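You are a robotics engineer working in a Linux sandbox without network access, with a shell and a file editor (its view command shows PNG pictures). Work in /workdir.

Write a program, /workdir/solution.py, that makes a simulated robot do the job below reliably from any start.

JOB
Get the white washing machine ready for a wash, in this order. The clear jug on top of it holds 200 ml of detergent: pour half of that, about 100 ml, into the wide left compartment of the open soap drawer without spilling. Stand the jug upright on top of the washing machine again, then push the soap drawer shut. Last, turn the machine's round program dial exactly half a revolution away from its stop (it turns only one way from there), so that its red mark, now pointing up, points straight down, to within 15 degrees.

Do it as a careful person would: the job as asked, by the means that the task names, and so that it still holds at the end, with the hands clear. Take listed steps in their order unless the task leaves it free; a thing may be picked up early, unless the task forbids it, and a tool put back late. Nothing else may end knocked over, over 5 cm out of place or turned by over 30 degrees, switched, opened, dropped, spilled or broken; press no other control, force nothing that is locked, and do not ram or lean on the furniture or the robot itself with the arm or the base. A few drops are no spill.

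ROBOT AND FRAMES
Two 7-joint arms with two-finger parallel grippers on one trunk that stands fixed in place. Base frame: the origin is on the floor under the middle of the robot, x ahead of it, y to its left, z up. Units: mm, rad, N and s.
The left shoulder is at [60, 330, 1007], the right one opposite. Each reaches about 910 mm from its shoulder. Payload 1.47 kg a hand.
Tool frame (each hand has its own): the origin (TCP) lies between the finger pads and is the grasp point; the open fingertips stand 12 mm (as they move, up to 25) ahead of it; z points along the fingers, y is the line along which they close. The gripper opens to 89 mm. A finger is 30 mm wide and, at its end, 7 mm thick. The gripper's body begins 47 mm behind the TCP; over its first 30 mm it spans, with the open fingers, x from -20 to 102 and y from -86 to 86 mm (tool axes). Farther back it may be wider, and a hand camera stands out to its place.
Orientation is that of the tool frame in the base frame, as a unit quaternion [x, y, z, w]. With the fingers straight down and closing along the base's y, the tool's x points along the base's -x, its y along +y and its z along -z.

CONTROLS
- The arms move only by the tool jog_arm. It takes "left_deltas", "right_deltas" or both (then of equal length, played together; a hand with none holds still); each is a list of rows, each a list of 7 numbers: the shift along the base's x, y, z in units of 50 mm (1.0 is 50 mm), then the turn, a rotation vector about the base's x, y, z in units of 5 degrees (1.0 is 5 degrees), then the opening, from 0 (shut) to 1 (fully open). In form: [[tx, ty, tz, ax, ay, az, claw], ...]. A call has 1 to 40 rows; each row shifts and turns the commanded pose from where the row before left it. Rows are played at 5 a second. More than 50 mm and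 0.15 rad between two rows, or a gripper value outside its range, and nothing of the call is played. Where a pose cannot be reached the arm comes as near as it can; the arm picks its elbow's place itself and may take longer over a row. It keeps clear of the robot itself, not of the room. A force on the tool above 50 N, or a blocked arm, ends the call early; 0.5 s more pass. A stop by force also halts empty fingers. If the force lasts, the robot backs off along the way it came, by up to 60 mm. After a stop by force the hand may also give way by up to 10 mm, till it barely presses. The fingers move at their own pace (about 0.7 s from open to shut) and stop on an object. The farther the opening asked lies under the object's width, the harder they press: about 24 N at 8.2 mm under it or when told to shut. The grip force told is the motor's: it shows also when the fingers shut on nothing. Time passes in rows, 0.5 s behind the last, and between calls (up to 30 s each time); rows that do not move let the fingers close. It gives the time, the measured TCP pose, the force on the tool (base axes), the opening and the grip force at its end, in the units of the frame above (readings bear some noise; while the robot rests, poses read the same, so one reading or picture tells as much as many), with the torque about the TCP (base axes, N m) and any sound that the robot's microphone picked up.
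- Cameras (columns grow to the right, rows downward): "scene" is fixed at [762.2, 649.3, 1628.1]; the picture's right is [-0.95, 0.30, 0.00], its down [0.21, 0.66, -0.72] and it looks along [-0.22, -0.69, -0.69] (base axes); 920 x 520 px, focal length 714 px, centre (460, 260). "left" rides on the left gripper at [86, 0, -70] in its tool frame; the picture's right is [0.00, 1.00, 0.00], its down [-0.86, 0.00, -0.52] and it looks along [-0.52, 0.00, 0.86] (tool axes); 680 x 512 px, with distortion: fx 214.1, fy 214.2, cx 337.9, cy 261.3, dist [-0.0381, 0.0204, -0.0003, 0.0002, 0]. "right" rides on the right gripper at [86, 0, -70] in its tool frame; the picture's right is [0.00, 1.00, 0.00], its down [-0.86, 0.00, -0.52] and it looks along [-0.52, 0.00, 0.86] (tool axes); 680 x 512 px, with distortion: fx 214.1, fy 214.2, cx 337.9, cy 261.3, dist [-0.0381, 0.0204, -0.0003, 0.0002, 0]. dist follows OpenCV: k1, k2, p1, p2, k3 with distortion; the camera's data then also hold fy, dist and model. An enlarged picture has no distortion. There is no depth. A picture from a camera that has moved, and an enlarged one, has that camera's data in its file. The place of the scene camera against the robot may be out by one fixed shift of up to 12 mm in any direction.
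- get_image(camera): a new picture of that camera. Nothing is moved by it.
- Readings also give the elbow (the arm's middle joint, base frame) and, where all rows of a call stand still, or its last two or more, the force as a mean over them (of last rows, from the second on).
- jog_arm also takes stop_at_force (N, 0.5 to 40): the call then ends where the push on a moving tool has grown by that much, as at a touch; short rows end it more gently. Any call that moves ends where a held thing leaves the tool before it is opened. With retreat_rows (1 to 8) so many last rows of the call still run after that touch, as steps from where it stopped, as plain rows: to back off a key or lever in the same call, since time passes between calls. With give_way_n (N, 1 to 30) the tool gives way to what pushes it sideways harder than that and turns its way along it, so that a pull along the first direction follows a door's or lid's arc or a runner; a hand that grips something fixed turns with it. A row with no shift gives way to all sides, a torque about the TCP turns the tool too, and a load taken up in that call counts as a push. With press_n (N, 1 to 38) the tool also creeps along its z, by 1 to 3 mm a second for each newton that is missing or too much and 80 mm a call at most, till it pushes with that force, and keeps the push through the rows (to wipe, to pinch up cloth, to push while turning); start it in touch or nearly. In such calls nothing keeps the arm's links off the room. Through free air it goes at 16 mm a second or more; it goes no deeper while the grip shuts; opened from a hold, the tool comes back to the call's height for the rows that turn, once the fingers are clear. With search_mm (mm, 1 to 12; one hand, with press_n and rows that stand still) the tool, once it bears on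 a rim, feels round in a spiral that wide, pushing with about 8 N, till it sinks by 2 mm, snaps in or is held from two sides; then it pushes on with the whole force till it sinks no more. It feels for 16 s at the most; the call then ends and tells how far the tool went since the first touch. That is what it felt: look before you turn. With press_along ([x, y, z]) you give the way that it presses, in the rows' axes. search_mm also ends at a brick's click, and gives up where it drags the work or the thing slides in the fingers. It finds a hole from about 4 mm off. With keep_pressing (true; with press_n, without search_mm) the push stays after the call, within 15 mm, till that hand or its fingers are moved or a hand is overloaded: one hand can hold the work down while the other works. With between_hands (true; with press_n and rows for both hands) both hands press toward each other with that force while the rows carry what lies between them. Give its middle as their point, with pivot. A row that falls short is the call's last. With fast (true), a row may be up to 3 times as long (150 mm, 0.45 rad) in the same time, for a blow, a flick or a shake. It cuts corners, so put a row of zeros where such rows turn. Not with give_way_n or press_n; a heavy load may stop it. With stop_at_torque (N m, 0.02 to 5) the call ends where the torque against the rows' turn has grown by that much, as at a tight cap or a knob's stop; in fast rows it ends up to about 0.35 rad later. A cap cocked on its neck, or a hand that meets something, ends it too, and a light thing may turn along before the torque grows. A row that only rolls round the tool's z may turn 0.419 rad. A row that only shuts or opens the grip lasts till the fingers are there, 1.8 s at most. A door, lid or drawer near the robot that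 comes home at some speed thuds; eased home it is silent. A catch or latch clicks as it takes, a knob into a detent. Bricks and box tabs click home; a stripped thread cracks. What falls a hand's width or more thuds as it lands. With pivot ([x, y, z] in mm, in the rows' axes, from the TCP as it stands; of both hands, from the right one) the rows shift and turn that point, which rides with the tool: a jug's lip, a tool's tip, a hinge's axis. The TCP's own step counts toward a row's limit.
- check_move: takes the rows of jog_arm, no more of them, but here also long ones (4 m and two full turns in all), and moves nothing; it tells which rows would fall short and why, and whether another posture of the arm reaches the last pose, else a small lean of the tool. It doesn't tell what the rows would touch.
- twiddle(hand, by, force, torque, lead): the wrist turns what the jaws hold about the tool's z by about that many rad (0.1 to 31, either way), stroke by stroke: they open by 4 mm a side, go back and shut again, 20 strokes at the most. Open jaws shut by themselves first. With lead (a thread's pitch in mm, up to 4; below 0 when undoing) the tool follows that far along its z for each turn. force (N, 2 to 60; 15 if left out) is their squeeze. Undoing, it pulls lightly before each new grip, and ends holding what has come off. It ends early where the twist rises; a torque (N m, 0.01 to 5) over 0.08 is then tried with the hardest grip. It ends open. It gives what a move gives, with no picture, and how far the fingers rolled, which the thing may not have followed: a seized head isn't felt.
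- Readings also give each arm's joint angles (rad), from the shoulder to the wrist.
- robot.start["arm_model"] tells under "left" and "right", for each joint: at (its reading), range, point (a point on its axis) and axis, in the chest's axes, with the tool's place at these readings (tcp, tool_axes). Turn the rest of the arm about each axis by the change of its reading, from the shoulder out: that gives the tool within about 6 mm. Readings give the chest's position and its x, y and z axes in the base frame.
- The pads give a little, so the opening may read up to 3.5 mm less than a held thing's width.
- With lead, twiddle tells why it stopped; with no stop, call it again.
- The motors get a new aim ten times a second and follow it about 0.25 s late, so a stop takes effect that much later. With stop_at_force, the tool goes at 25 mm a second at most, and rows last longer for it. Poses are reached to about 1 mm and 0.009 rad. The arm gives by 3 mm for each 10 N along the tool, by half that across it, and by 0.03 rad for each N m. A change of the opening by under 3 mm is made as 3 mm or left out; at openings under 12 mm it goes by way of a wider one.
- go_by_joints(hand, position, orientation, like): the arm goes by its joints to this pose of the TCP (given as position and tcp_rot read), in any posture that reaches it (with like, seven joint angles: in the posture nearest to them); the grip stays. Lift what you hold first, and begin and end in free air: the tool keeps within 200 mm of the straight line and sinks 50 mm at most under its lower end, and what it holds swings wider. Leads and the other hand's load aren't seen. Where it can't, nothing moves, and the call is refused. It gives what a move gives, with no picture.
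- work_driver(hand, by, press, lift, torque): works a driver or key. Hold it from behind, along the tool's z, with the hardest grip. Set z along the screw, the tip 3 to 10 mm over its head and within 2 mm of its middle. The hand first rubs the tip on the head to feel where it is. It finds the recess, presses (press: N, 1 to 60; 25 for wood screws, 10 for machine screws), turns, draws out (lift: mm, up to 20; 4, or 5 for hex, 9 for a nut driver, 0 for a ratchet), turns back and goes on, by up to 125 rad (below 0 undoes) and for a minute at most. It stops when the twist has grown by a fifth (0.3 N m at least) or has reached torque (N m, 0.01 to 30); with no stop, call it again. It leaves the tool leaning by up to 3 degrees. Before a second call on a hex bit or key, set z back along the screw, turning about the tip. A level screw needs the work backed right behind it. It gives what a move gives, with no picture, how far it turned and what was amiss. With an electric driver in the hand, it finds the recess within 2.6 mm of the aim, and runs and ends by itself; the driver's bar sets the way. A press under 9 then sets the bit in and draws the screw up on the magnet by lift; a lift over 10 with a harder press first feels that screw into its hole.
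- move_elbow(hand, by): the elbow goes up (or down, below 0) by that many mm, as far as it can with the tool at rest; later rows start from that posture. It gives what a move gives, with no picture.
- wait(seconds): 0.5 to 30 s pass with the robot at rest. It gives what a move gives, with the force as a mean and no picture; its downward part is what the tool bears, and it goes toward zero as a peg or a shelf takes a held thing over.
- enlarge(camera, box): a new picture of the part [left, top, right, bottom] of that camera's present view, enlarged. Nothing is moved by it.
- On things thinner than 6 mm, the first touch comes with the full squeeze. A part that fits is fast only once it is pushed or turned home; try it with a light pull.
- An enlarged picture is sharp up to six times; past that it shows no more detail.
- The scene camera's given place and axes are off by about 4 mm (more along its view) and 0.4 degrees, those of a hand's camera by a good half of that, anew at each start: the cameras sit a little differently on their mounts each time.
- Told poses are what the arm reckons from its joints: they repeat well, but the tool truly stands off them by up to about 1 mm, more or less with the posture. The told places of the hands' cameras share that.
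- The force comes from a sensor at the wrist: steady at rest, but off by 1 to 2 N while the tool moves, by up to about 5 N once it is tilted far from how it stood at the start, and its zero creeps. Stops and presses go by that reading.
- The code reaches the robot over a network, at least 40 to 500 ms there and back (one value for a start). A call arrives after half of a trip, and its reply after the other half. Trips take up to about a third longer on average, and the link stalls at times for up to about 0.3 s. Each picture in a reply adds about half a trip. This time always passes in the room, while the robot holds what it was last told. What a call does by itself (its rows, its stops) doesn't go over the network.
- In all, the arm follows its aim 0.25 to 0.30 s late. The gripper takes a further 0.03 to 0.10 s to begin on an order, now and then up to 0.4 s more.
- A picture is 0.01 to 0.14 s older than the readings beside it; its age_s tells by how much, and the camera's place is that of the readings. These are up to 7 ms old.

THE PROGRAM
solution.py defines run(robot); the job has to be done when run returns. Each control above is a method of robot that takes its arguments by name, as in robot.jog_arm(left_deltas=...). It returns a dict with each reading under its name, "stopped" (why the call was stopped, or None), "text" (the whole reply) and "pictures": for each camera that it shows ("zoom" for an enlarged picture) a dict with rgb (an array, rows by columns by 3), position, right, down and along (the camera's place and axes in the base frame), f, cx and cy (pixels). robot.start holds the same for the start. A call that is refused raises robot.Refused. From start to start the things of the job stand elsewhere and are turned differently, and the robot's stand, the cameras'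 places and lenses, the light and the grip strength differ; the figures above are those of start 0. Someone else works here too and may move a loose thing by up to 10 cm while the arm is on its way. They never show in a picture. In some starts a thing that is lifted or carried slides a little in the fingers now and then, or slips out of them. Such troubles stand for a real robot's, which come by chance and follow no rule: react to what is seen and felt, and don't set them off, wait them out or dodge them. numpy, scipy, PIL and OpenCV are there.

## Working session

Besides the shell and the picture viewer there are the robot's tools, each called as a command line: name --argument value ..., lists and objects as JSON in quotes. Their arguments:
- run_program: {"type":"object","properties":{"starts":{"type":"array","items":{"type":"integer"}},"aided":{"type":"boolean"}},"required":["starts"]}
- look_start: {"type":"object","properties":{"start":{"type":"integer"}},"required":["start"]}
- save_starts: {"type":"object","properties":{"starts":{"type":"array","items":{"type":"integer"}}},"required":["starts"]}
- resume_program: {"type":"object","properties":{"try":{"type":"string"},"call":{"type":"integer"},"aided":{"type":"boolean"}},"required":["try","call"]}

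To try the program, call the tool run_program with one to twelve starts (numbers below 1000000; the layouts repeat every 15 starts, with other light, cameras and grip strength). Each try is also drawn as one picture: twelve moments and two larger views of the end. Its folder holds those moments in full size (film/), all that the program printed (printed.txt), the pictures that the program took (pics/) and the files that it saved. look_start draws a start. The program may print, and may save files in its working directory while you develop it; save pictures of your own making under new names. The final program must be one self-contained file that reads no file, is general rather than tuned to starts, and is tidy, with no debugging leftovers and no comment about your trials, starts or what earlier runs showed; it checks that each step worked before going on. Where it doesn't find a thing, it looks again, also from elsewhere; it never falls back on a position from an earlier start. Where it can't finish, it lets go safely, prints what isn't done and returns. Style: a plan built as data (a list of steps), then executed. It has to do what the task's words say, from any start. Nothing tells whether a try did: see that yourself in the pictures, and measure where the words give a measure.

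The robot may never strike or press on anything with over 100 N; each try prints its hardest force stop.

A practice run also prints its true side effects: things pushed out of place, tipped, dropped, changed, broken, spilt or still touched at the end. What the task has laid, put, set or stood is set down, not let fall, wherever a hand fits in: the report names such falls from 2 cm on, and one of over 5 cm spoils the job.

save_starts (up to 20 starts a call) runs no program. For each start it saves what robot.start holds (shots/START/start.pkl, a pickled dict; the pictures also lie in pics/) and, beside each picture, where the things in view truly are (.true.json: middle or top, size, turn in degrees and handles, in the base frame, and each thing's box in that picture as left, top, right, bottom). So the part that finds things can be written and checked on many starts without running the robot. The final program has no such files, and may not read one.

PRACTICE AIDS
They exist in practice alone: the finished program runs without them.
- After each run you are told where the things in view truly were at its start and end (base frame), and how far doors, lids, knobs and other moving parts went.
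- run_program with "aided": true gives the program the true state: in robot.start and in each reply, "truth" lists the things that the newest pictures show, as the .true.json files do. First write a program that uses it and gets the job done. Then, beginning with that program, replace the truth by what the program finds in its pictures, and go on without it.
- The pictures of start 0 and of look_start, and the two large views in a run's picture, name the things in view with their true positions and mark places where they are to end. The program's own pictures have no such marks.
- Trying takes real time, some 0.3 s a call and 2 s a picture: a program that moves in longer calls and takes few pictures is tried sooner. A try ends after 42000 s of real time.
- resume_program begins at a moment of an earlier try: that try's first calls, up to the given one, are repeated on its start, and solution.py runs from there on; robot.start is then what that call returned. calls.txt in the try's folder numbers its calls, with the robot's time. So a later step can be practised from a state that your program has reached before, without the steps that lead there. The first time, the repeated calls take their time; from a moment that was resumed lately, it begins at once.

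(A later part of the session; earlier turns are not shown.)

View /workdir/work/ov0.png

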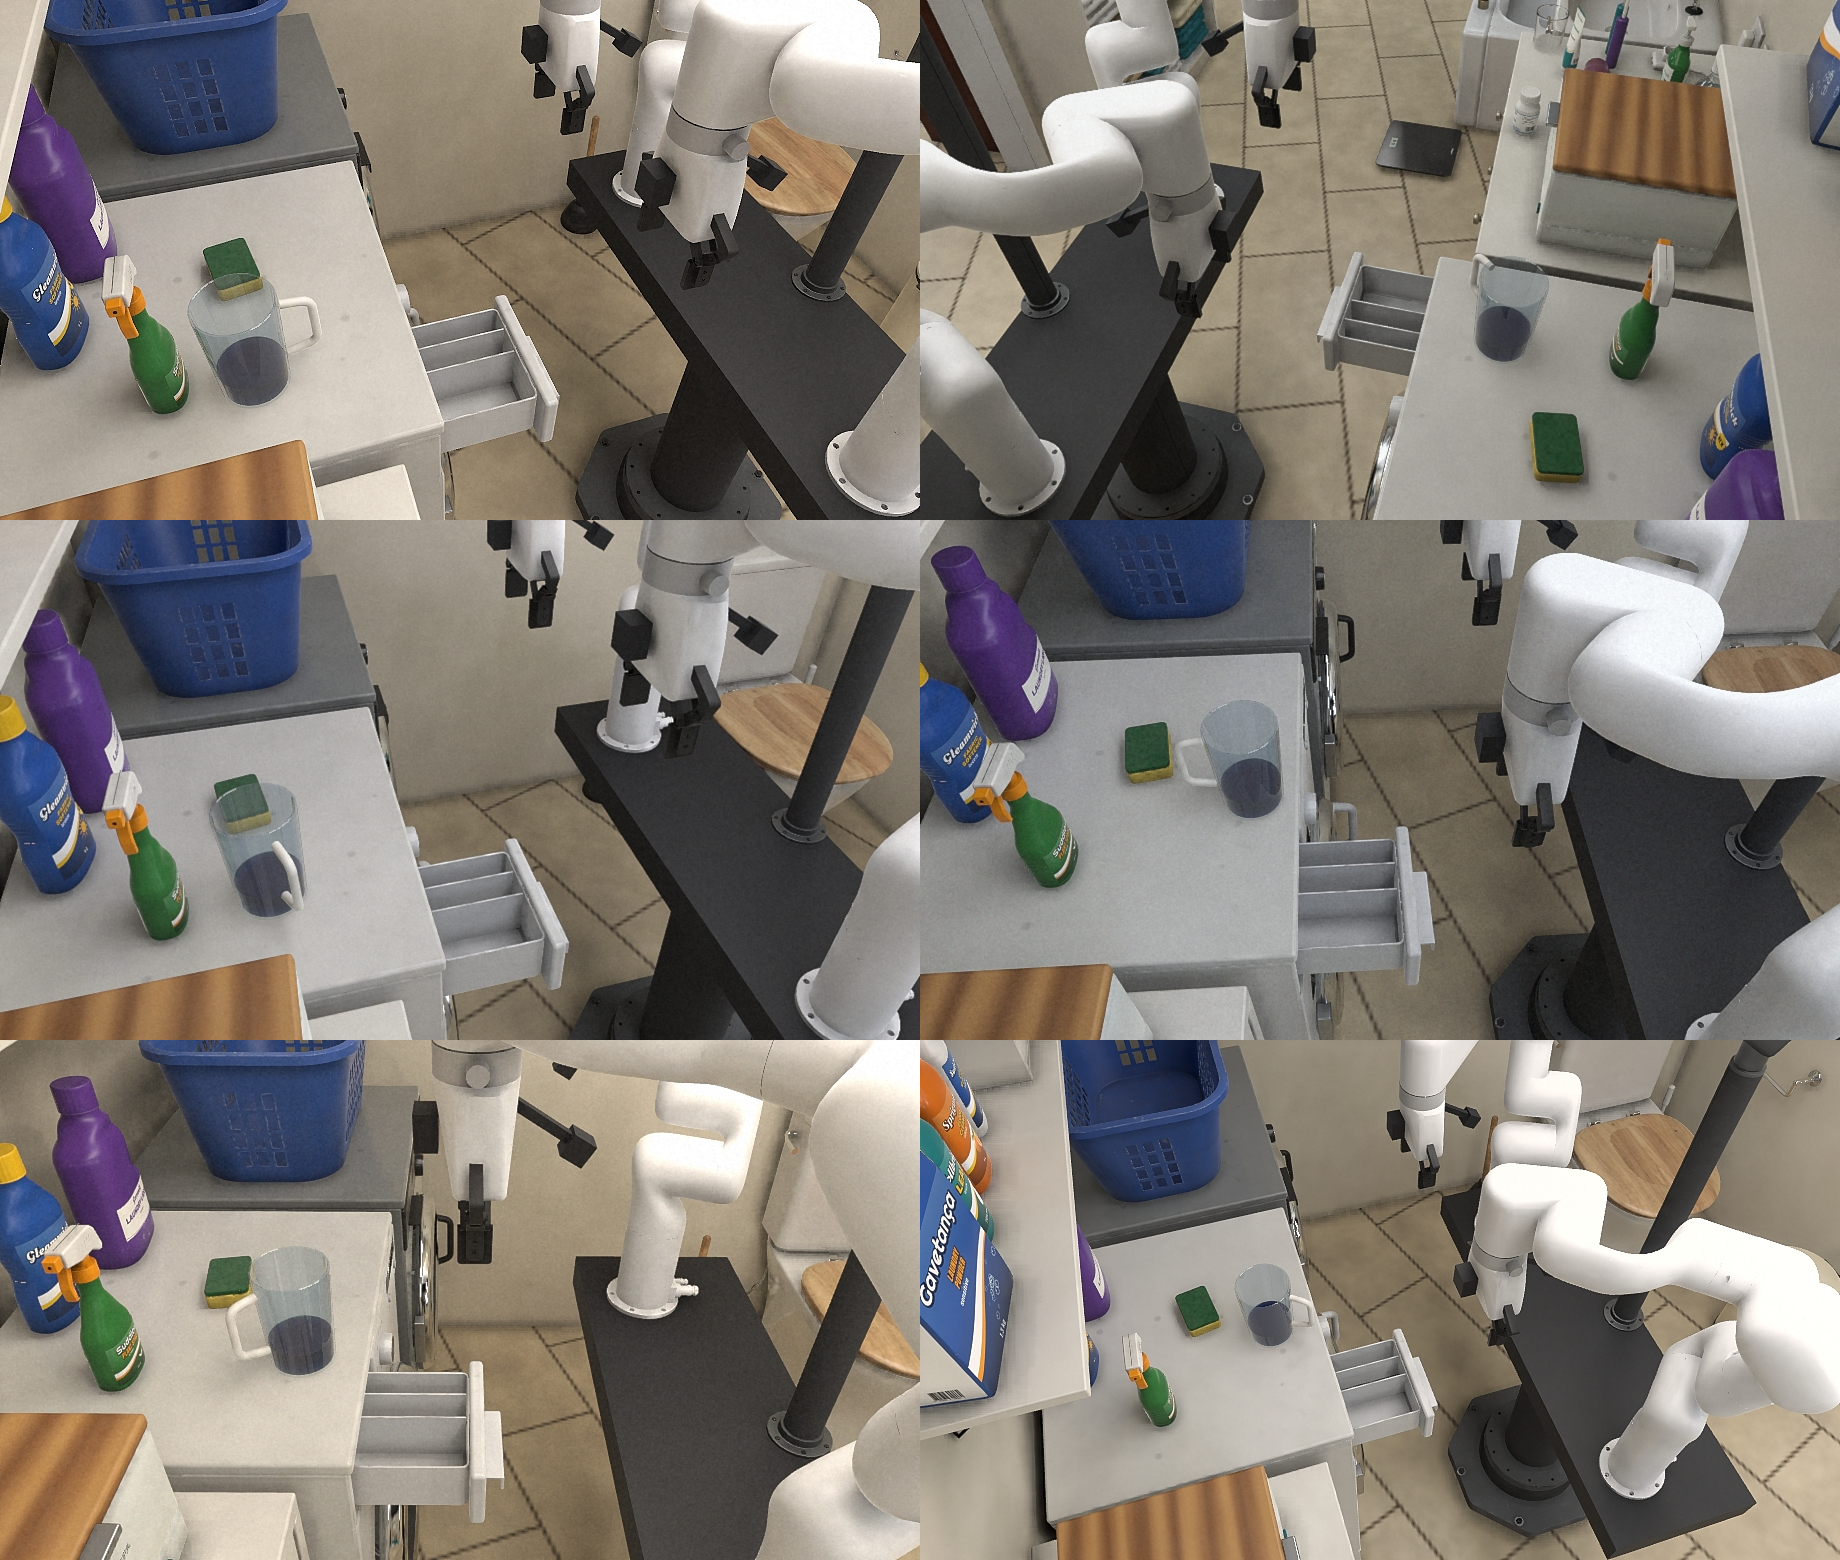

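View /workdir/work/ov1.png

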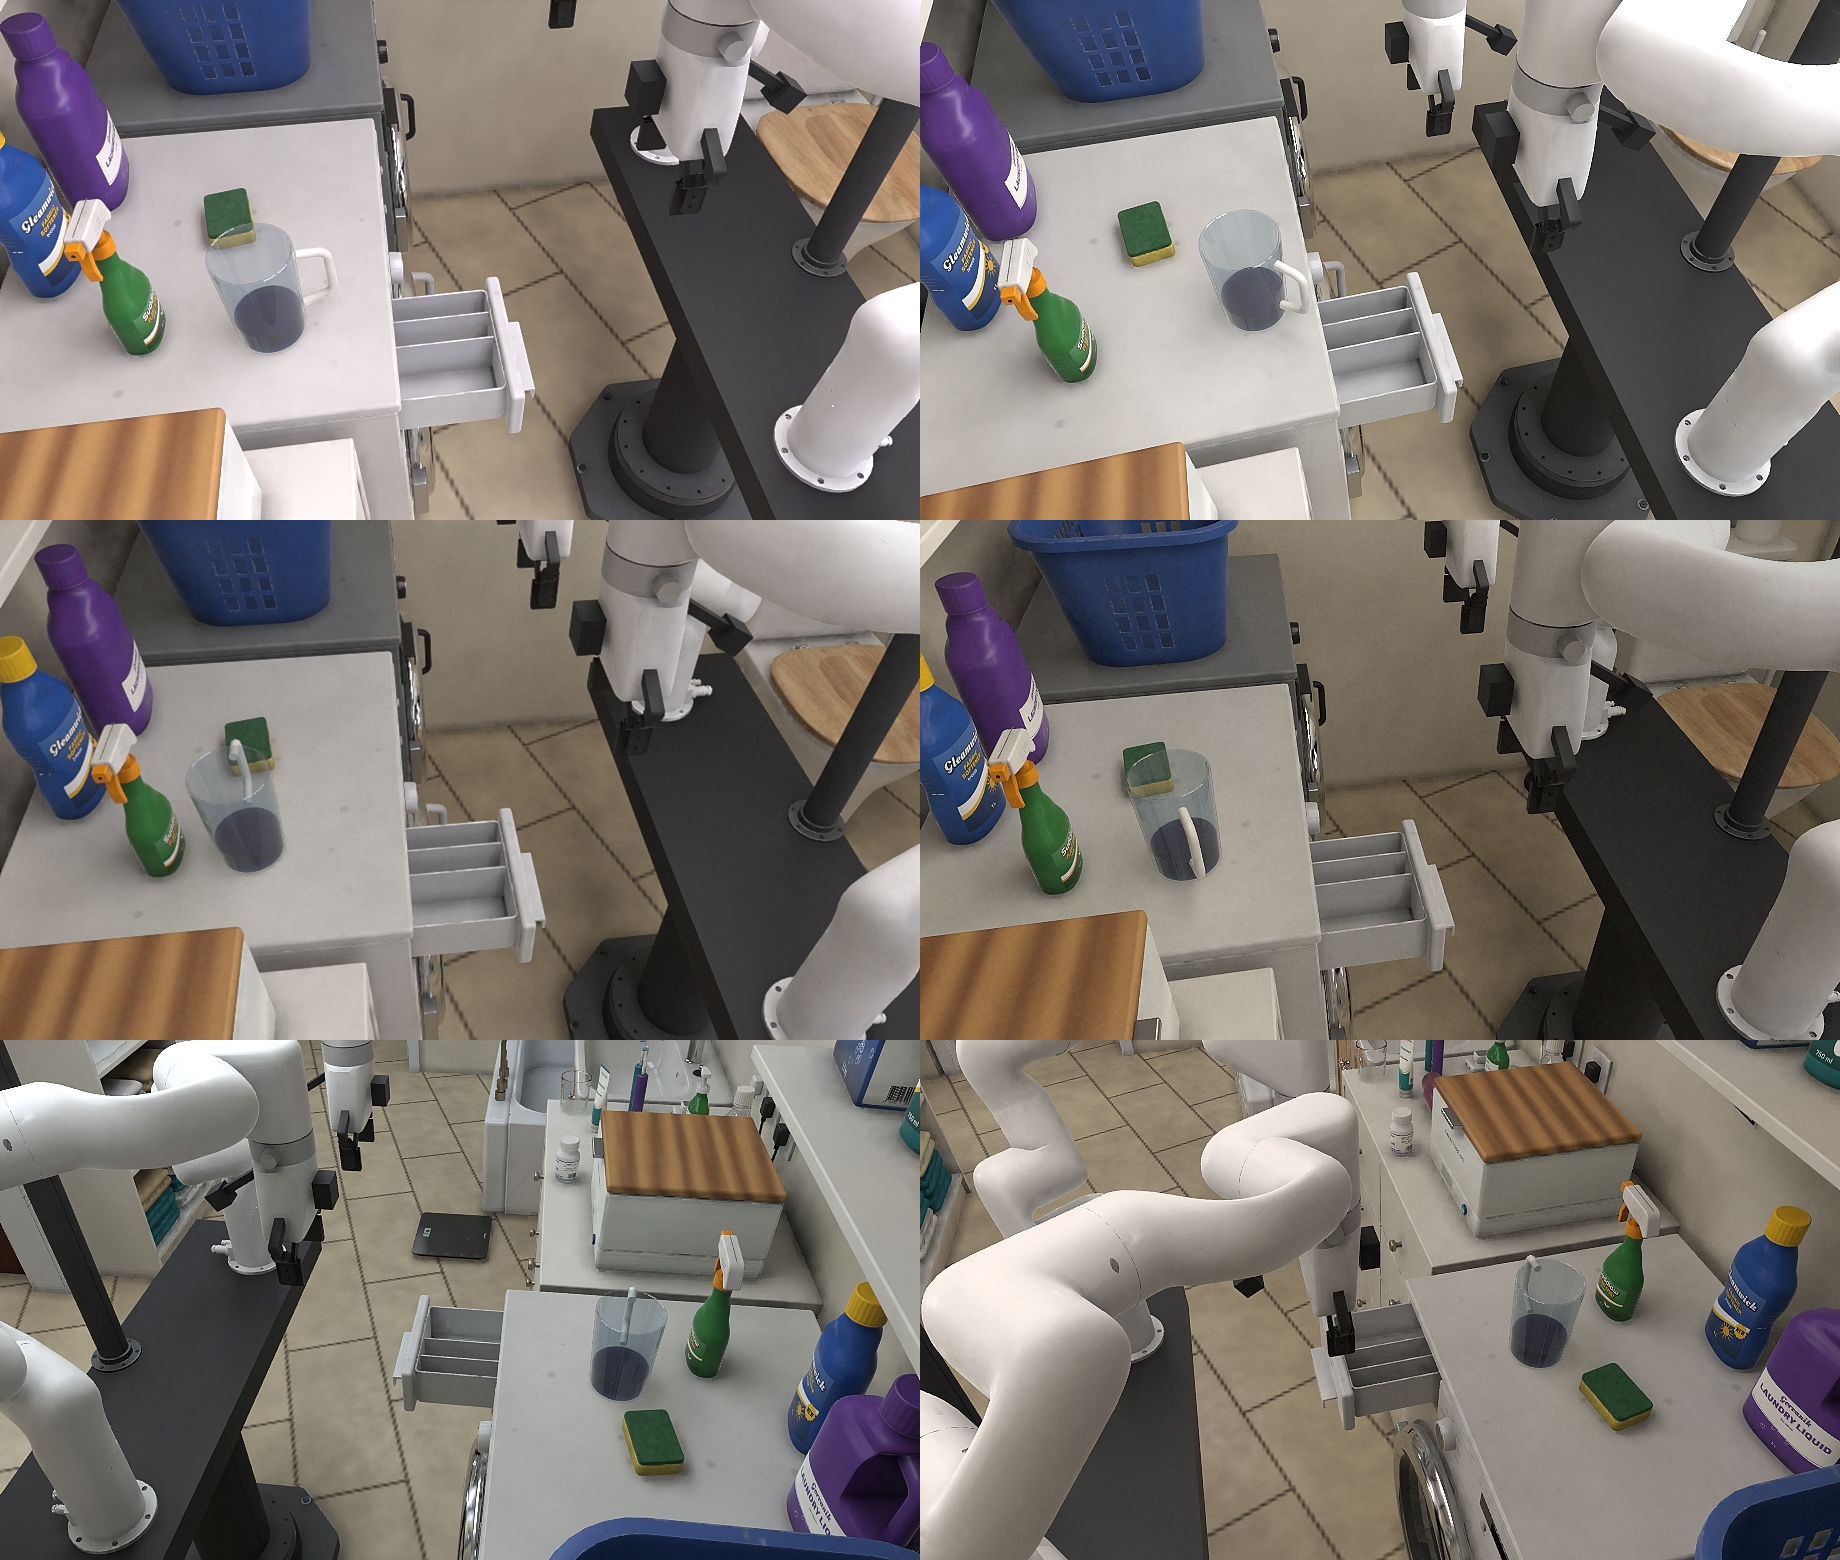

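View /workdir/work/ov2.png

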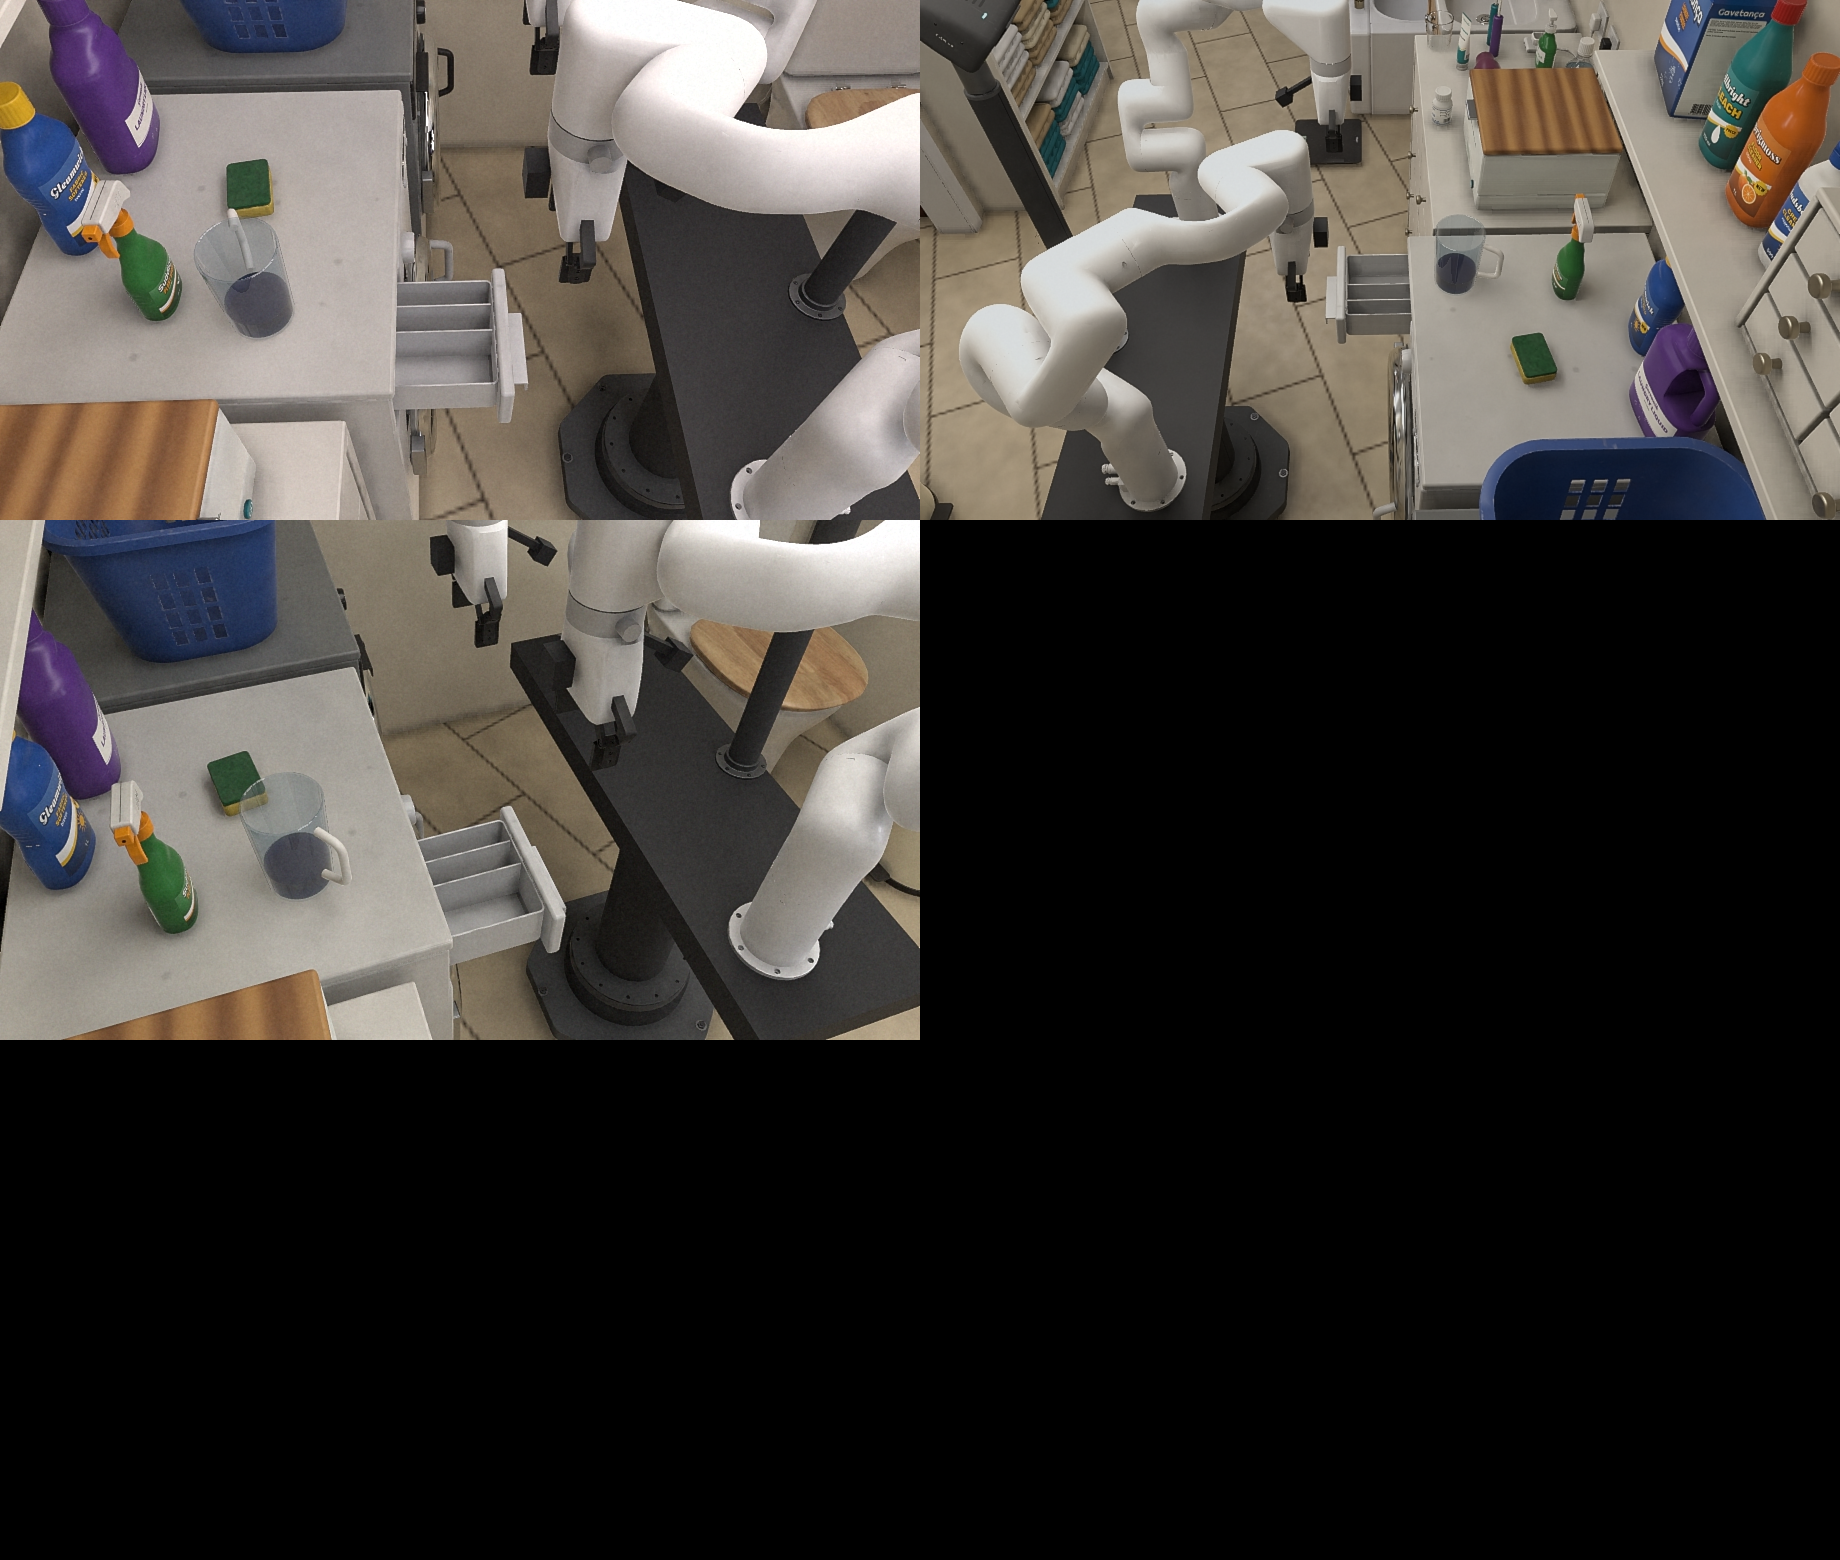

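```bash
cd /workdir; cat > solution.py <<'E'
import numpy as np, pickle
def run(robot):
    print([k for k in robot.start.keys()])
    print(robot.start.get('truth'))
    out={}
    r=robot.enlarge(camera='scene', box=[170,250,350,420]); out['jug']=r['pictures']; print(r['text'])
    r=robot.enlarge(camera='scene', box=[380,270,580,470]); out['drawer']=r['pictures']
    r=robot.enlarge(camera='right', box=[310,270,370,320]); out['dial']=r['pictures']
    r=robot.enlarge(camera='right', box=[350,350,460,450]); out['jugr']=r['pictures']
    r=robot.enlarge(camera='scene', box=[610,100,810,300]); out['hand']=r['pictures']
    for k,v in out.items():
        for c,p in v.items(): print(k,c,{kk:(vv.shape if kk=='rgb' else vv) for kk,vv in p.items()})
    for i in range(4):
        r=robot.wait(seconds=2); print(r['text'])
    print(r)
    r=robot.check_move(right_deltas=[[8,3,-2,0,0,0,1],[2,0,0,0,0,0,1]]); print(r)
    r=robot.jog_arm(right_deltas=[[0.2,0,0,0,0,0,1]]*3); print(r['text'], r['pictures'].keys())
    pickle.dump(out,open('out.pkl','wb'))
E
```

```text
(no output)
```

run_program --starts '[0]' --aided true

```text
start 0: the program ran to its end; ended at 17 s after 11 calls; force stops 0; side effects: none; picture: runs/002_start0/film.png
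truly, at the start (base frame, mm): water jug middle [816.0, 8.0, 925.0], turned -177.0 degrees; washing machine soap drawer middle [537.0, 35.0, 770.0], slid to 160.0 (shut 0.0, open 200.0); washing machine top top [895.0, -150.0, 850.0], turned -90.0 degrees; washing machine program dial middle [606.0, -145.0, 776.0], turned to 0.0 degrees (shut 0.0, open 315.0); washing machine power button middle [614.0, -300.0, 760.0], slid to -0.0 (shut 0.0, open 2.0)
truly, at the end (base frame, mm): water jug middle [816.0, 8.0, 925.0], turned -177.0 degrees; washing machine soap drawer middle [537.0, 35.0, 770.0], slid to 160.0 (shut 0.0, open 200.0); washing machine top top [895.0, -150.0, 850.0], turned -90.0 degrees; washing machine program dial middle [606.0, -145.0, 776.0], turned to 0.0 degrees (shut 0.0, open 315.0); washing machine power button middle [614.0, -300.0, 760.0], slid to -0.0 (shut 0.0, open 2.0)
truly, parts that move: washing machine soap drawer slides from 0 (shut) to 200 (open) mm: 160 at the start, 160 to 160 on the way, 160 at the end; washing machine program dial turns from 0 (shut) to 315 (open) degrees: 0 at the start, 0 to 0 on the way, 0 at the end; washing machine power button slides from 0 (shut) to 2 (open) mm: -0 at the start, -0 to -0 on the way, -0 at the end
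850.0], 'size': [580.0, 530.0], 'yaw': -90.0}, {'name': 'washing machine program dial', 'centre': [606.0, -145.0, 776.0], 'handles': [[604.0, -145.0, 776.0]], 'moves': 'turns', 'axis': [1.0, 0.0, 0.0], 'pivot': [616.0, -145.0, 776.0], 'now': 0.0, 'shut_open': [0.0, 315.0]}, {'name': 'washing machine power button', 'centre': [614.0, -300.0, 760.0], 'handles': [[612.0, -300.0, 760.0]], 'moves': 'slides', 'axis': [1.0, 0.0, 0.0], 'now': -0.0, 'shut_open': [0.0, 2.0]}], 'pictures': {}}
{'stopped': None, 'text': 'right hand would fall short: row 1, 2 (row 1: the arm is stretched; short by 111.0 mm and 0.0 rad; no clear posture reaches the last pose from here)', 'right hand would fall short': 'row 1, 2 (row 1: the arm is stretched; short by 111.0 mm and 0.0 rad; no clear posture reaches the last pose from here)', 'truth': [{'name': 'water jug', 'centre': [816.0, 8.0, 925.0], 'size': [150.0, 101.0, 150.0], 'yaw': -177.0, 'tilt': 0, 'foot_top_z': [850.0, 1000.0]}, {'name': 'washing machine soap drawer', 'centre': [537.0, 35.0, 770.0], 'handles': [[432.0, 40.0, 751.0]], 'moves': 'slides', 'axis': [-1.0, 0.0, 0.0], 'now': 160.0, 'shut_open': [0.0, 200.0]}, {'name': 'washing machine top', 'top': [895.0, -150.0, 850.0], 'size': [580.0, 530.0], 'yaw': -90.0}, {'name': 'washing machine program dial', 'centre': [606.0, -145.0, 776.0], 'handles': [[604.0, -145.0, 776.0]], 'moves': 'turns', 'axis': [1.0, 0.0, 0.0], 'pivot': [616.0, -145.0, 776.0], 'now': 0.0, 'shut_open': [0.0, 315.0]}, {'name': 'washing machine power button', 'centre': [614.0, -300.0, 760.0], 'handles': [[612.0, -300.0, 760.0]], 'moves': 'slides', 'axis': [1.0, 0.0, 0.0], 'now': -0.0, 'shut_open': [0.0, 2.0]}], 'pictures': {}}
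time_s: 16.7
left_position: [357.4, 160.3, 1093.5]
left_tcp_rot: [0.0, 1.0, 0.0, 0.0]
left_wrist_force: [0.0, -0.1, 0.0]
left_wrist_torque: [0.02, 0.0, 0.0]
left_finger_gap: 88.7
left_grip_force: 0.1
left_joint angles: [1.096, -0.515, -0.428, 2.108, -0.206, 1.508, -2.41]
left_elbow: [32.9, 431.0, 1285.9]
right_position: [394.5, -145.0, 1093.6]
right_tcp_rot: [0.001, 1.0, 0.001, 0.0]
right_wrist_force: [-0.4, 0.0, 0.1]
right_wrist_torque: [-0.01, -0.05, 0.0]
right_finger_gap: 88.7
right_grip_force: 0.1
right_joint angles: [1.016, -0.358, -0.414, 2.002, -0.141, 1.47, -2.501]
right_elbow: [47.8, -390.1, 1297.9]
right joints allow a turn about the tool's z of: [5.76, -1.571]
chest position: [0.1, 0.0, 1007.0]
chest axes: [[1.0, 0.0, 0.0], [0.0, 1.0, 0.0], [0.0, 0.0, 1.0]] dict_keys([])
```

```bash
cd /workdir; ls runs/002_start0 runs/002_start0/pics; cat runs/002_start0/calls.txt; grep -v truth runs/002_start0/printed.txt | grep -E "force|torque|^time|^jug|^drawer|^dial|^hand|0\.\]|array" | cut -c1-300 | head -70
```

```text
runs/002_start0:
calls.txt
film
film.png
out.pkl
pics
printed.txt
solution.py

runs/002_start0/pics:
000_left.json
000_left.png
000_right.json
000_right.png
000_scene.json
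000_scene.png
001_zoom.json
001_zoom.png
002_zoom.json
002_zoom.png
003_zoom.json
003_zoom.png
004_zoom.json
004_zoom.png
005_zoom.json
005_zoom.png
1 0.3 s enlarge
2 0.9 s enlarge
3 1.5 s enlarge
4 2.2 s enlarge
5 2.8 s enlarge
6 6.0 s wait
7 8.9 s wait
8 11.8 s wait
9 14.7 s wait
10 15.2 s check_move
11 16.7 s jog_arm
jug zoom {'position': array([ 762.2,  649.3, 1628.1]), 'right': array([-0.9526,  0.3043,  0.    ]), 'down': array([ 0.21  ,  0.6575, -0.7236]), 'along': array([-0.2202, -0.6892, -0.6903]), 'f': 2185.1, 'cx': 1071.8, 'cy': 30.6, 'age_s': 0.058, 'rgb': (520, 920, 3)}
drawer zoom {'position': array([ 762.2,  649.3, 1628.1]), 'right': array([-0.9526,  0.3043,  0.    ]), 'down': array([ 0.21  ,  0.6575, -0.7236]), 'along': array([-0.2202, -0.6892, -0.6903]), 'f': 1857.3, 'cx': 408.0, 'cy': -26.0, 'age_s': 0.11, 'rgb': (520, 920, 3)}
dial zoom {'position': array([ 278.7, -144.8, 1164. ]), 'right': array([3.e-03, 1.e+00, 8.e-04]), 'down': array([ 0.8565, -0.003 ,  0.5162]), 'along': array([ 5.162e-01, -8.000e-04, -8.565e-01]), 'f': 2190.1, 'cx': 318.3, 'cy': -89.1, 'age_s': 0.034, 'rgb': (513, 680, 3)}
jugr zoom {'position': array([ 278.7, -144.8, 1164. ]), 'right': array([3.1e-03, 1.0e+00, 8.0e-04]), 'down': array([ 0.8565, -0.003 ,  0.5162]), 'along': array([ 5.162e-01, -8.000e-04, -8.565e-01]), 'f': 1068.0, 'cx': -0.4, 'cy': -445.4, 'age_s': 0.023, 'rgb': (513, 680, 3)}
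hand zoom {'position': array([ 762.2,  649.3, 1628.1]), 'right': array([-0.9526,  0.3043,  0.    ]), 'down': array([ 0.21  ,  0.6575, -0.7236]), 'along': array([-0.2202, -0.6892, -0.6903]), 'f': 1857.3, 'cx': -190.0, 'cy': 416.0, 'age_s': 0.084, 'rgb': (520, 920, 3)}
time_s: 6.0
left_wrist_force: [-0.1, -0.1, 0.0]
left_mean force: [0.01, -0.03, -0.01]
left_wrist_torque: [0.02, -0.01, 0.0]
left_grip_force: 0.1
right_wrist_force: [0.1, 0.0, 0.0]
right_mean force: [0.04, 0.0, -0.06]
right_wrist_torque: [0.0, 0.02, 0.0]
right_grip_force: 0.1
time_s: 8.9
left_wrist_force: [0.1, -0.1, 0.1]
left_mean force: [0.05, -0.04, 0.0]
left_wrist_torque: [0.01, 0.02, 0.0]
left_grip_force: 0.0
right_wrist_force: [0.1, 0.0, 0.1]
right_mean force: [0.06, 0.0, -0.02]
right_wrist_torque: [0.0, 0.01, 0.0]
right_grip_force: 0.0
time_s: 11.8
left_wrist_force: [0.0, 0.0, 0.0]
left_mean force: [0.07, -0.04, -0.04]
left_wrist_torque: [0.0, 0.0, 0.0]
left_grip_force: 0.1
right_wrist_force: [0.1, 0.0, 0.0]
right_mean force: [0.03, -0.02, -0.02]
right_wrist_torque: [0.0, 0.01, 0.0]
right_grip_force: 0.0
time_s: 14.7
left_wrist_force: [0.0, -0.1, -0.2]
left_mean force: [0.02, -0.09, -0.04]
left_wrist_torque: [0.02, 0.0, 0.0]
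left_grip_force: 0.1
right_wrist_force: [-0.2, 0.0, -0.1]
right_mean force: [0.03, -0.02, 0.01]
right_wrist_torque: [0.0, -0.03, 0.0]
right_grip_force: 0.0
time_s: 16.7
left_wrist_force: [0.0, -0.1, 0.0]
left_wrist_torque: [0.02, 0.0, 0.0]
left_grip_force: 0.1
right_wrist_force: [-0.4, 0.0, 0.1]
right_wrist_torque: [-0.01, -0.05, 0.0]
right_grip_force: 0.1
```

```bash
cd /workdir; cat > work/tile.py <<'E'
import sys, numpy as np
from PIL import Image
def tile(paths,out,cols=2,w=None):
    ims=[Image.open(p).convert('RGB') if isinstance(p,str) else Image.fromarray(p) for p in paths]
    if w: ims=[i.resize((w,int(i.height*w/i.width)),Image.LANCZOS) for i in ims]
    W=max(i.width for i in ims);H=max(i.height for i in ims)
    rows=(len(ims)+cols-1)//cols
    o=Image.new('RGB',(W*cols,H*rows))
    for k,i in enumerate(ims): o.paste(i,((k%cols)*W,(k//cols)*H))
    o.save(out)
if __name__=='__main__':
    tile(sys.argv[4:],sys.argv[1],int(sys.argv[2]),int(sys.argv[3]) or None)
E
python3 work/tile.py work/t.png 2 0 runs/002_start0/pics/00{1,2,3,5}_zoom.png
```

```text
(no output)
```

View /workdir/work/t.png

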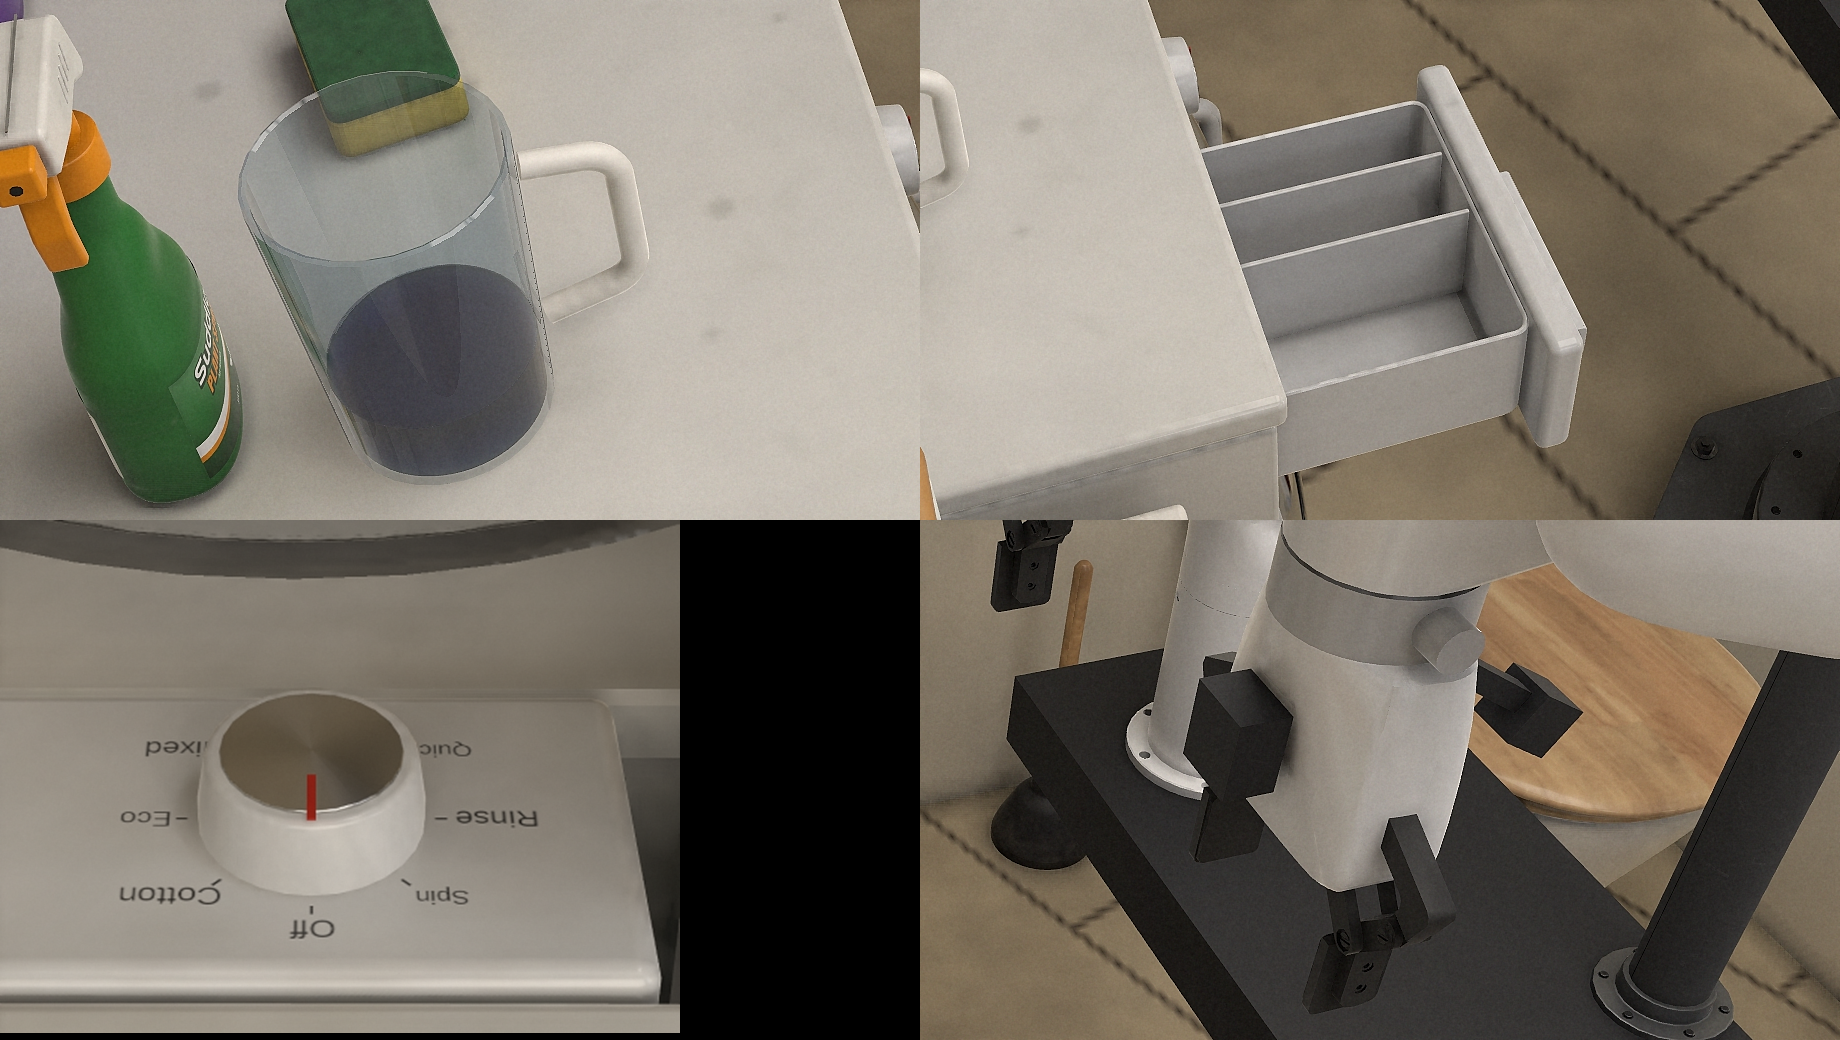

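```bash
cd /workdir; cat > work/lib.py <<'E'
import numpy as np, cv2, pickle, json
from PIL import Image
def proj(c,P):
    P=np.asarray(P,float)-c['position']
    x=P@c['right'];y=P@c['down'];z=P@c['along']
    x=x/z;y=y/z
    d=c.get('dist')
    if d is not None:
        r2=x*x+y*y;k=1+d[0]*r2+d[1]*r2*r2+d[4]*r2**3
        x,y=x*k+2*d[2]*x*y+d[3]*(r2+2*x*x), y*k+d[2]*(r2+2*y*y)+2*d[3]*x*y
    return np.stack([c['cx']+c['f']*x,c['cy']+c.get('fy',c['f'])*y],-1)
def ray(c,uv):
    uv=np.asarray(uv,float)
    x=(uv[...,0]-c['cx'])/c['f'];y=(uv[...,1]-c['cy'])/c.get('fy',c['f'])
    d=c.get('dist')
    if d is not None:
        x0,y0=x,y
        for _ in range(10):
            r2=x*x+y*y;k=1+d[0]*r2+d[1]*r2*r2
            x,y=(x0-2*d[2]*x*y-d[3]*(r2+2*x*x))/k,(y0-d[2]*(r2+2*y*y)-2*d[3]*x*y)/k
    return x[...,None]*c['right']+y[...,None]*c['down']+c['along']
def hit(c,uv,val,ax=2):
    r=ray(c,uv);t=(val-c['position'][ax])/r[...,ax]
    return c['position']+t[...,None]*r
def load(path):
    c=json.load(open(path.replace('.png','.json')))
    c={k:(np.array(v) if isinstance(v,list) else v) for k,v in c.items()}
    c['rgb']=np.array(Image.open(path).convert('RGB'))
    return c
def draw(im,c,P,col=(255,0,0),closed=False,s=1):
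    uv=proj(c,P)*s+(s-1)/2
    cv2.polylines(im,[np.round(uv*16).astype(np.int32)],closed,col,1,cv2.LINE_AA,4)
def circle(x,y,z,r,n=72):
    a=np.linspace(0,2*np.pi,n+1)
    return np.stack([x+r*np.cos(a),y+r*np.sin(a),np.full_like(a,z)],-1)
E
cat > work/m1.py <<'E'
import sys; sys.path.insert(0,'work')
from lib import *
np.set_printoptions(precision=1,suppress=True)
c=load('runs/002_start0/pics/001_zoom.png')
def fit(P):
    A=np.c_[2*P[:,0],2*P[:,1],np.ones(len(P))];b=(P[:,:2]**2).sum(1)
    s=np.linalg.lstsq(A,b,rcond=None)[0];return s[0],s[1],np.sqrt(s[2]+s[0]**2+s[1]**2)
rim=[(239,185),(260,128),(320,90),(400,71),(470,87),(505,120),(510,175),(470,225),(400,257),(330,263),(270,243)]
for z in (995,1000,1005): print('rim',z,fit(hit(c,rim,z)))
base=[(553,385),(540,430),(500,468),(425,485),(380,474),(352,450)]
print('base',fit(hit(c,base,850)))
liq=[(327,362),(345,315),(400,275),(455,264),(510,279),(535,305)]
for z in (880,885,890,895): print('liq',z,fit(hit(c,liq,z)))
print('liq bottom',fit(hit(c,[(547,385),(532,425),(495,461),(425,476),(380,464),(358,443)],854)))
y=fit(hit(c,rim,1000))[1]
print(hit(c,[(520,164),(600,155),(619,170),(634,255),(625,277),(550,306)],y-4,1))
c=load('runs/002_start0/pics/002_zoom.png')
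print('top corner',hit(c,[(366,400),(228,0),(20,503)],850))
for z in (800,805,810): print(z,hit(c,[(282,149),(505,101),(301,206),(521,153),(321,267),(548,211),(364,395),(600,332)],z))
E
python3 work/m1.py
```

```text
rim 995 (np.float64(844.6504663030835), np.float64(6.174665218793962), np.float64(52.53627730752142))
rim 1000 (np.float64(843.9993016663485), np.float64(11.253841766807454), np.float64(52.12136436090138))
rim 1005 (np.float64(843.3481370296143), np.float64(16.333018316065136), np.float64(51.706451414249536))
base (np.float64(844.7620892460861), np.float64(13.334622405798655), np.float64(44.637133349262875))
liq 880 (np.float64(845.0856379068308), np.float64(5.153903242357046), np.float64(44.940662981187636))
liq 885 (np.float64(844.5316635858395), np.float64(9.459117095826514), np.float64(44.6402976357718))
liq 890 (np.float64(843.9776892648479), np.float64(13.76433094929962), np.float64(44.33993229035513))
liq 895 (np.float64(843.4237149438551), np.float64(18.069544802805467), np.float64(44.03956694494401))
liq bottom (np.float64(844.3974247305306), np.float64(14.459316073676746), np.float64(41.788029342445576))
[[791.5   7.3 978.5]
 [759.9   7.3 973.5]
 [753.7   7.3 962.4]
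 [754.9   7.3 909. ]
 [760.6   7.3 896.4]
 [794.1   7.3 889.1]]
top corner [[ 625.4  153.8  850. ]
 [ 623.4 -138.9  850. ]
 [ 795.7  158.4  850. ]]
800 [[613.9 -58.1 800. ]
 [476.1 -54.1 800. ]
 [614.7 -13.2 800. ]
 [481.2 -12.4 800. ]
 [615.6  31.9 800. ]
 [481.6  33.1 800. ]
 [616.8 118.7 800. ]
 [484.6 119.4 800. ]]
805 [[614.8 -53.8 805. ]
 [477.8 -49.8 805. ]
 [615.6  -9.2 805. ]
 [482.9  -8.4 805. ]
 [616.4  35.7 805. ]
 [483.3  36.8 805. ]
 [617.7 121.9 805. ]
 [486.2 122.6 805. ]]
810 [[615.7 -49.5 810. ]
 [479.5 -45.6 810. ]
 [616.4  -5.2 810. ]
 [484.6  -4.4 810. ]
 [617.3  39.4 810. ]
 [485.   40.5 810. ]
 [618.5 125.1 810. ]
 [487.9 125.8 810. ]]
```

```bash
cd /workdir; cat > work/m2.py <<'E'
import sys; sys.path.insert(0,'work')
from lib import *
np.set_printoptions(precision=0,suppress=True)
def cam(s):
    d=pickle.load(open(f'shots/{s}/start.pkl','rb'))['pictures']['scene']
    th={}
    for c in ['scene','left','right']:
        for t in json.load(open(f'shots/{s}/pics/000_{c}.true.json'))['things']: th[t['name']]=t
    t=th['washing machine top']['top']
    d['position']=d['position']-np.array([t[0]-279,t[1],0]);return d
def tri(name,obs):
    A=np.zeros((3,3));b=np.zeros(3)
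    for s,uv in obs.items():
        c=cam(s);r=ray(c,uv);r/=np.linalg.norm(r);M=np.eye(3)-np.outer(r,r);A+=M;b+=M@c['position']
    P=np.linalg.solve(A,b);print(name,P,[np.round(proj(cam(s),P)-uv) for s,uv in obs.items()])
tri('warmer lid corner',{0:(304,441),12:(219,402),13:(560,152),10:(605,150),11:(562,120)})
tri('spray top',{0:(120,258),12:(110,185),13:(662,196),10:(727,192),11:(712,143)})
print('spray base',hit(cam(12),[(160,303)],850),hit(cam(13),[(646,289)],850),hit(cam(10),[(706,325)],850))
tri('blue cap',{4:(15,108),8:(12,122),10:(864,247),11:(870,172)})
tri('purple cap',{4:(70,42),8:(58,30),9:(38,58),10:(900,342)})
tri('shelf corner',{13:(676,52),1:(797,46)})
tri('machine corner FL',{0:(443,424),12:(394,394),13:(490,237),10:(507,250),11:(484,237)})
tri('machine corner FR',{0:(352,161),12:(401,91),13:(502,487),4:(391,172)})
tri('cabinet corner',{0:(405,464),12:(345,423),13:(487,231),10:(541,245),11:(487,232)})
tri('robot table corner L',{13:(328,195),10:(325,183),5:(835,463),1:(342,172)})
tri('robot table corner R',{0:(569,161),4:(576,217),5:(520,178),14:(511,124)})
for s,uv in [(0,(75,30)),(9,(87,8))]: pass
for z in (1100,1130,1160): print('basket rim',z,hit(cam(13),[(620,440),(760,440),(560,490)],z),hit(cam(5),[(160,122),(295,95)],z))
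for z in (1250,1300,1350): print('shelf edge',z,hit(cam(13),[(676,52),(860,520)],z),hit(cam(5),[(170,355),(140,0)],z))
E
python3 work/m2.py
```

```text
warmer lid corner [ 167.  389. 1027.] [array([ 6., -6.]), array([-6.,  5.]), array([1., 3.]), array([ 0., -0.]), array([-1., -2.])]
spray top [ 318.  157. 1107.] [array([ 5., -6.]), array([-17.,   4.]), array([-6.,  5.]), array([-2., -0.]), array([ 2., -2.])]
spray base [[333. 144. 850.]] [[345. 147. 850.]] [[344. 146. 850.]]
blue cap [ 452.    7. 1128.] [array([-8., -2.]), array([-6., -8.]), array([-3.,  5.]), array([-9.,  3.])]
purple cap [ 440. -161. 1145.] [array([0., 3.]), array([-8., -0.]), array([11., -1.]), array([ 5., -2.])]
shelf corner [ 340.  340. 1303.] [array([-5.,  6.]), array([ 9., -7.])]
machine corner FL [  6. 302. 854.] [array([ 3., -4.]), array([-7.,  3.]), array([-2.,  1.]), array([ 0., -0.]), array([1., 1.])]
machine corner FR [   4. -297.  850.] [array([ 1., -2.]), array([-3., -1.]), array([-1., -0.]), array([1., 3.])]
cabinet corner [ 45. 337. 839.] [array([19., -6.]), array([12.,  5.]), array([16.,  0.]), array([-12.,   1.]), array([13., -3.])]
robot table corner L [-480.  588.  774.] [array([-29., -13.]), array([-24.,   1.]), array([-95.,  21.]), array([ -4., -24.])]
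robot table corner R [-299. -119.  912.] [array([-25.,  -5.]), array([ -5., -18.]), array([ 1., -1.]), array([32., 23.])]
basket rim 1100 [[ 166. -338. 1100.]
 [ 371. -341. 1100.]
 [  69. -412. 1100.]] [[ 391. -300. 1100.]
 [ 128. -300. 1100.]]
basket rim 1130 [[ 158. -353. 1130.]
 [ 357. -357. 1130.]
 [  64. -425. 1130.]] [[ 383. -265. 1130.]
 [ 129. -265. 1130.]]
basket rim 1160 [[ 150. -368. 1160.]
 [ 343. -372. 1160.]
 [  60. -438. 1160.]] [[ 375. -230. 1160.]
 [ 129. -230. 1160.]]
shelf edge 1250 [[ 385.  443. 1250.]
 [ 386. -519. 1250.]] [[ 363.  319. 1250.]
 [ 368. -474. 1250.]]
shelf edge 1300 [[ 356.  365. 1300.]
 [ 358. -538. 1300.]] [[ 349.  351. 1300.]
 [ 354. -394. 1300.]]
shelf edge 1350 [[ 328.  287. 1350.]
 [ 329. -557. 1350.]] [[ 335.  383. 1350.]
 [ 339. -314. 1350.]]
```

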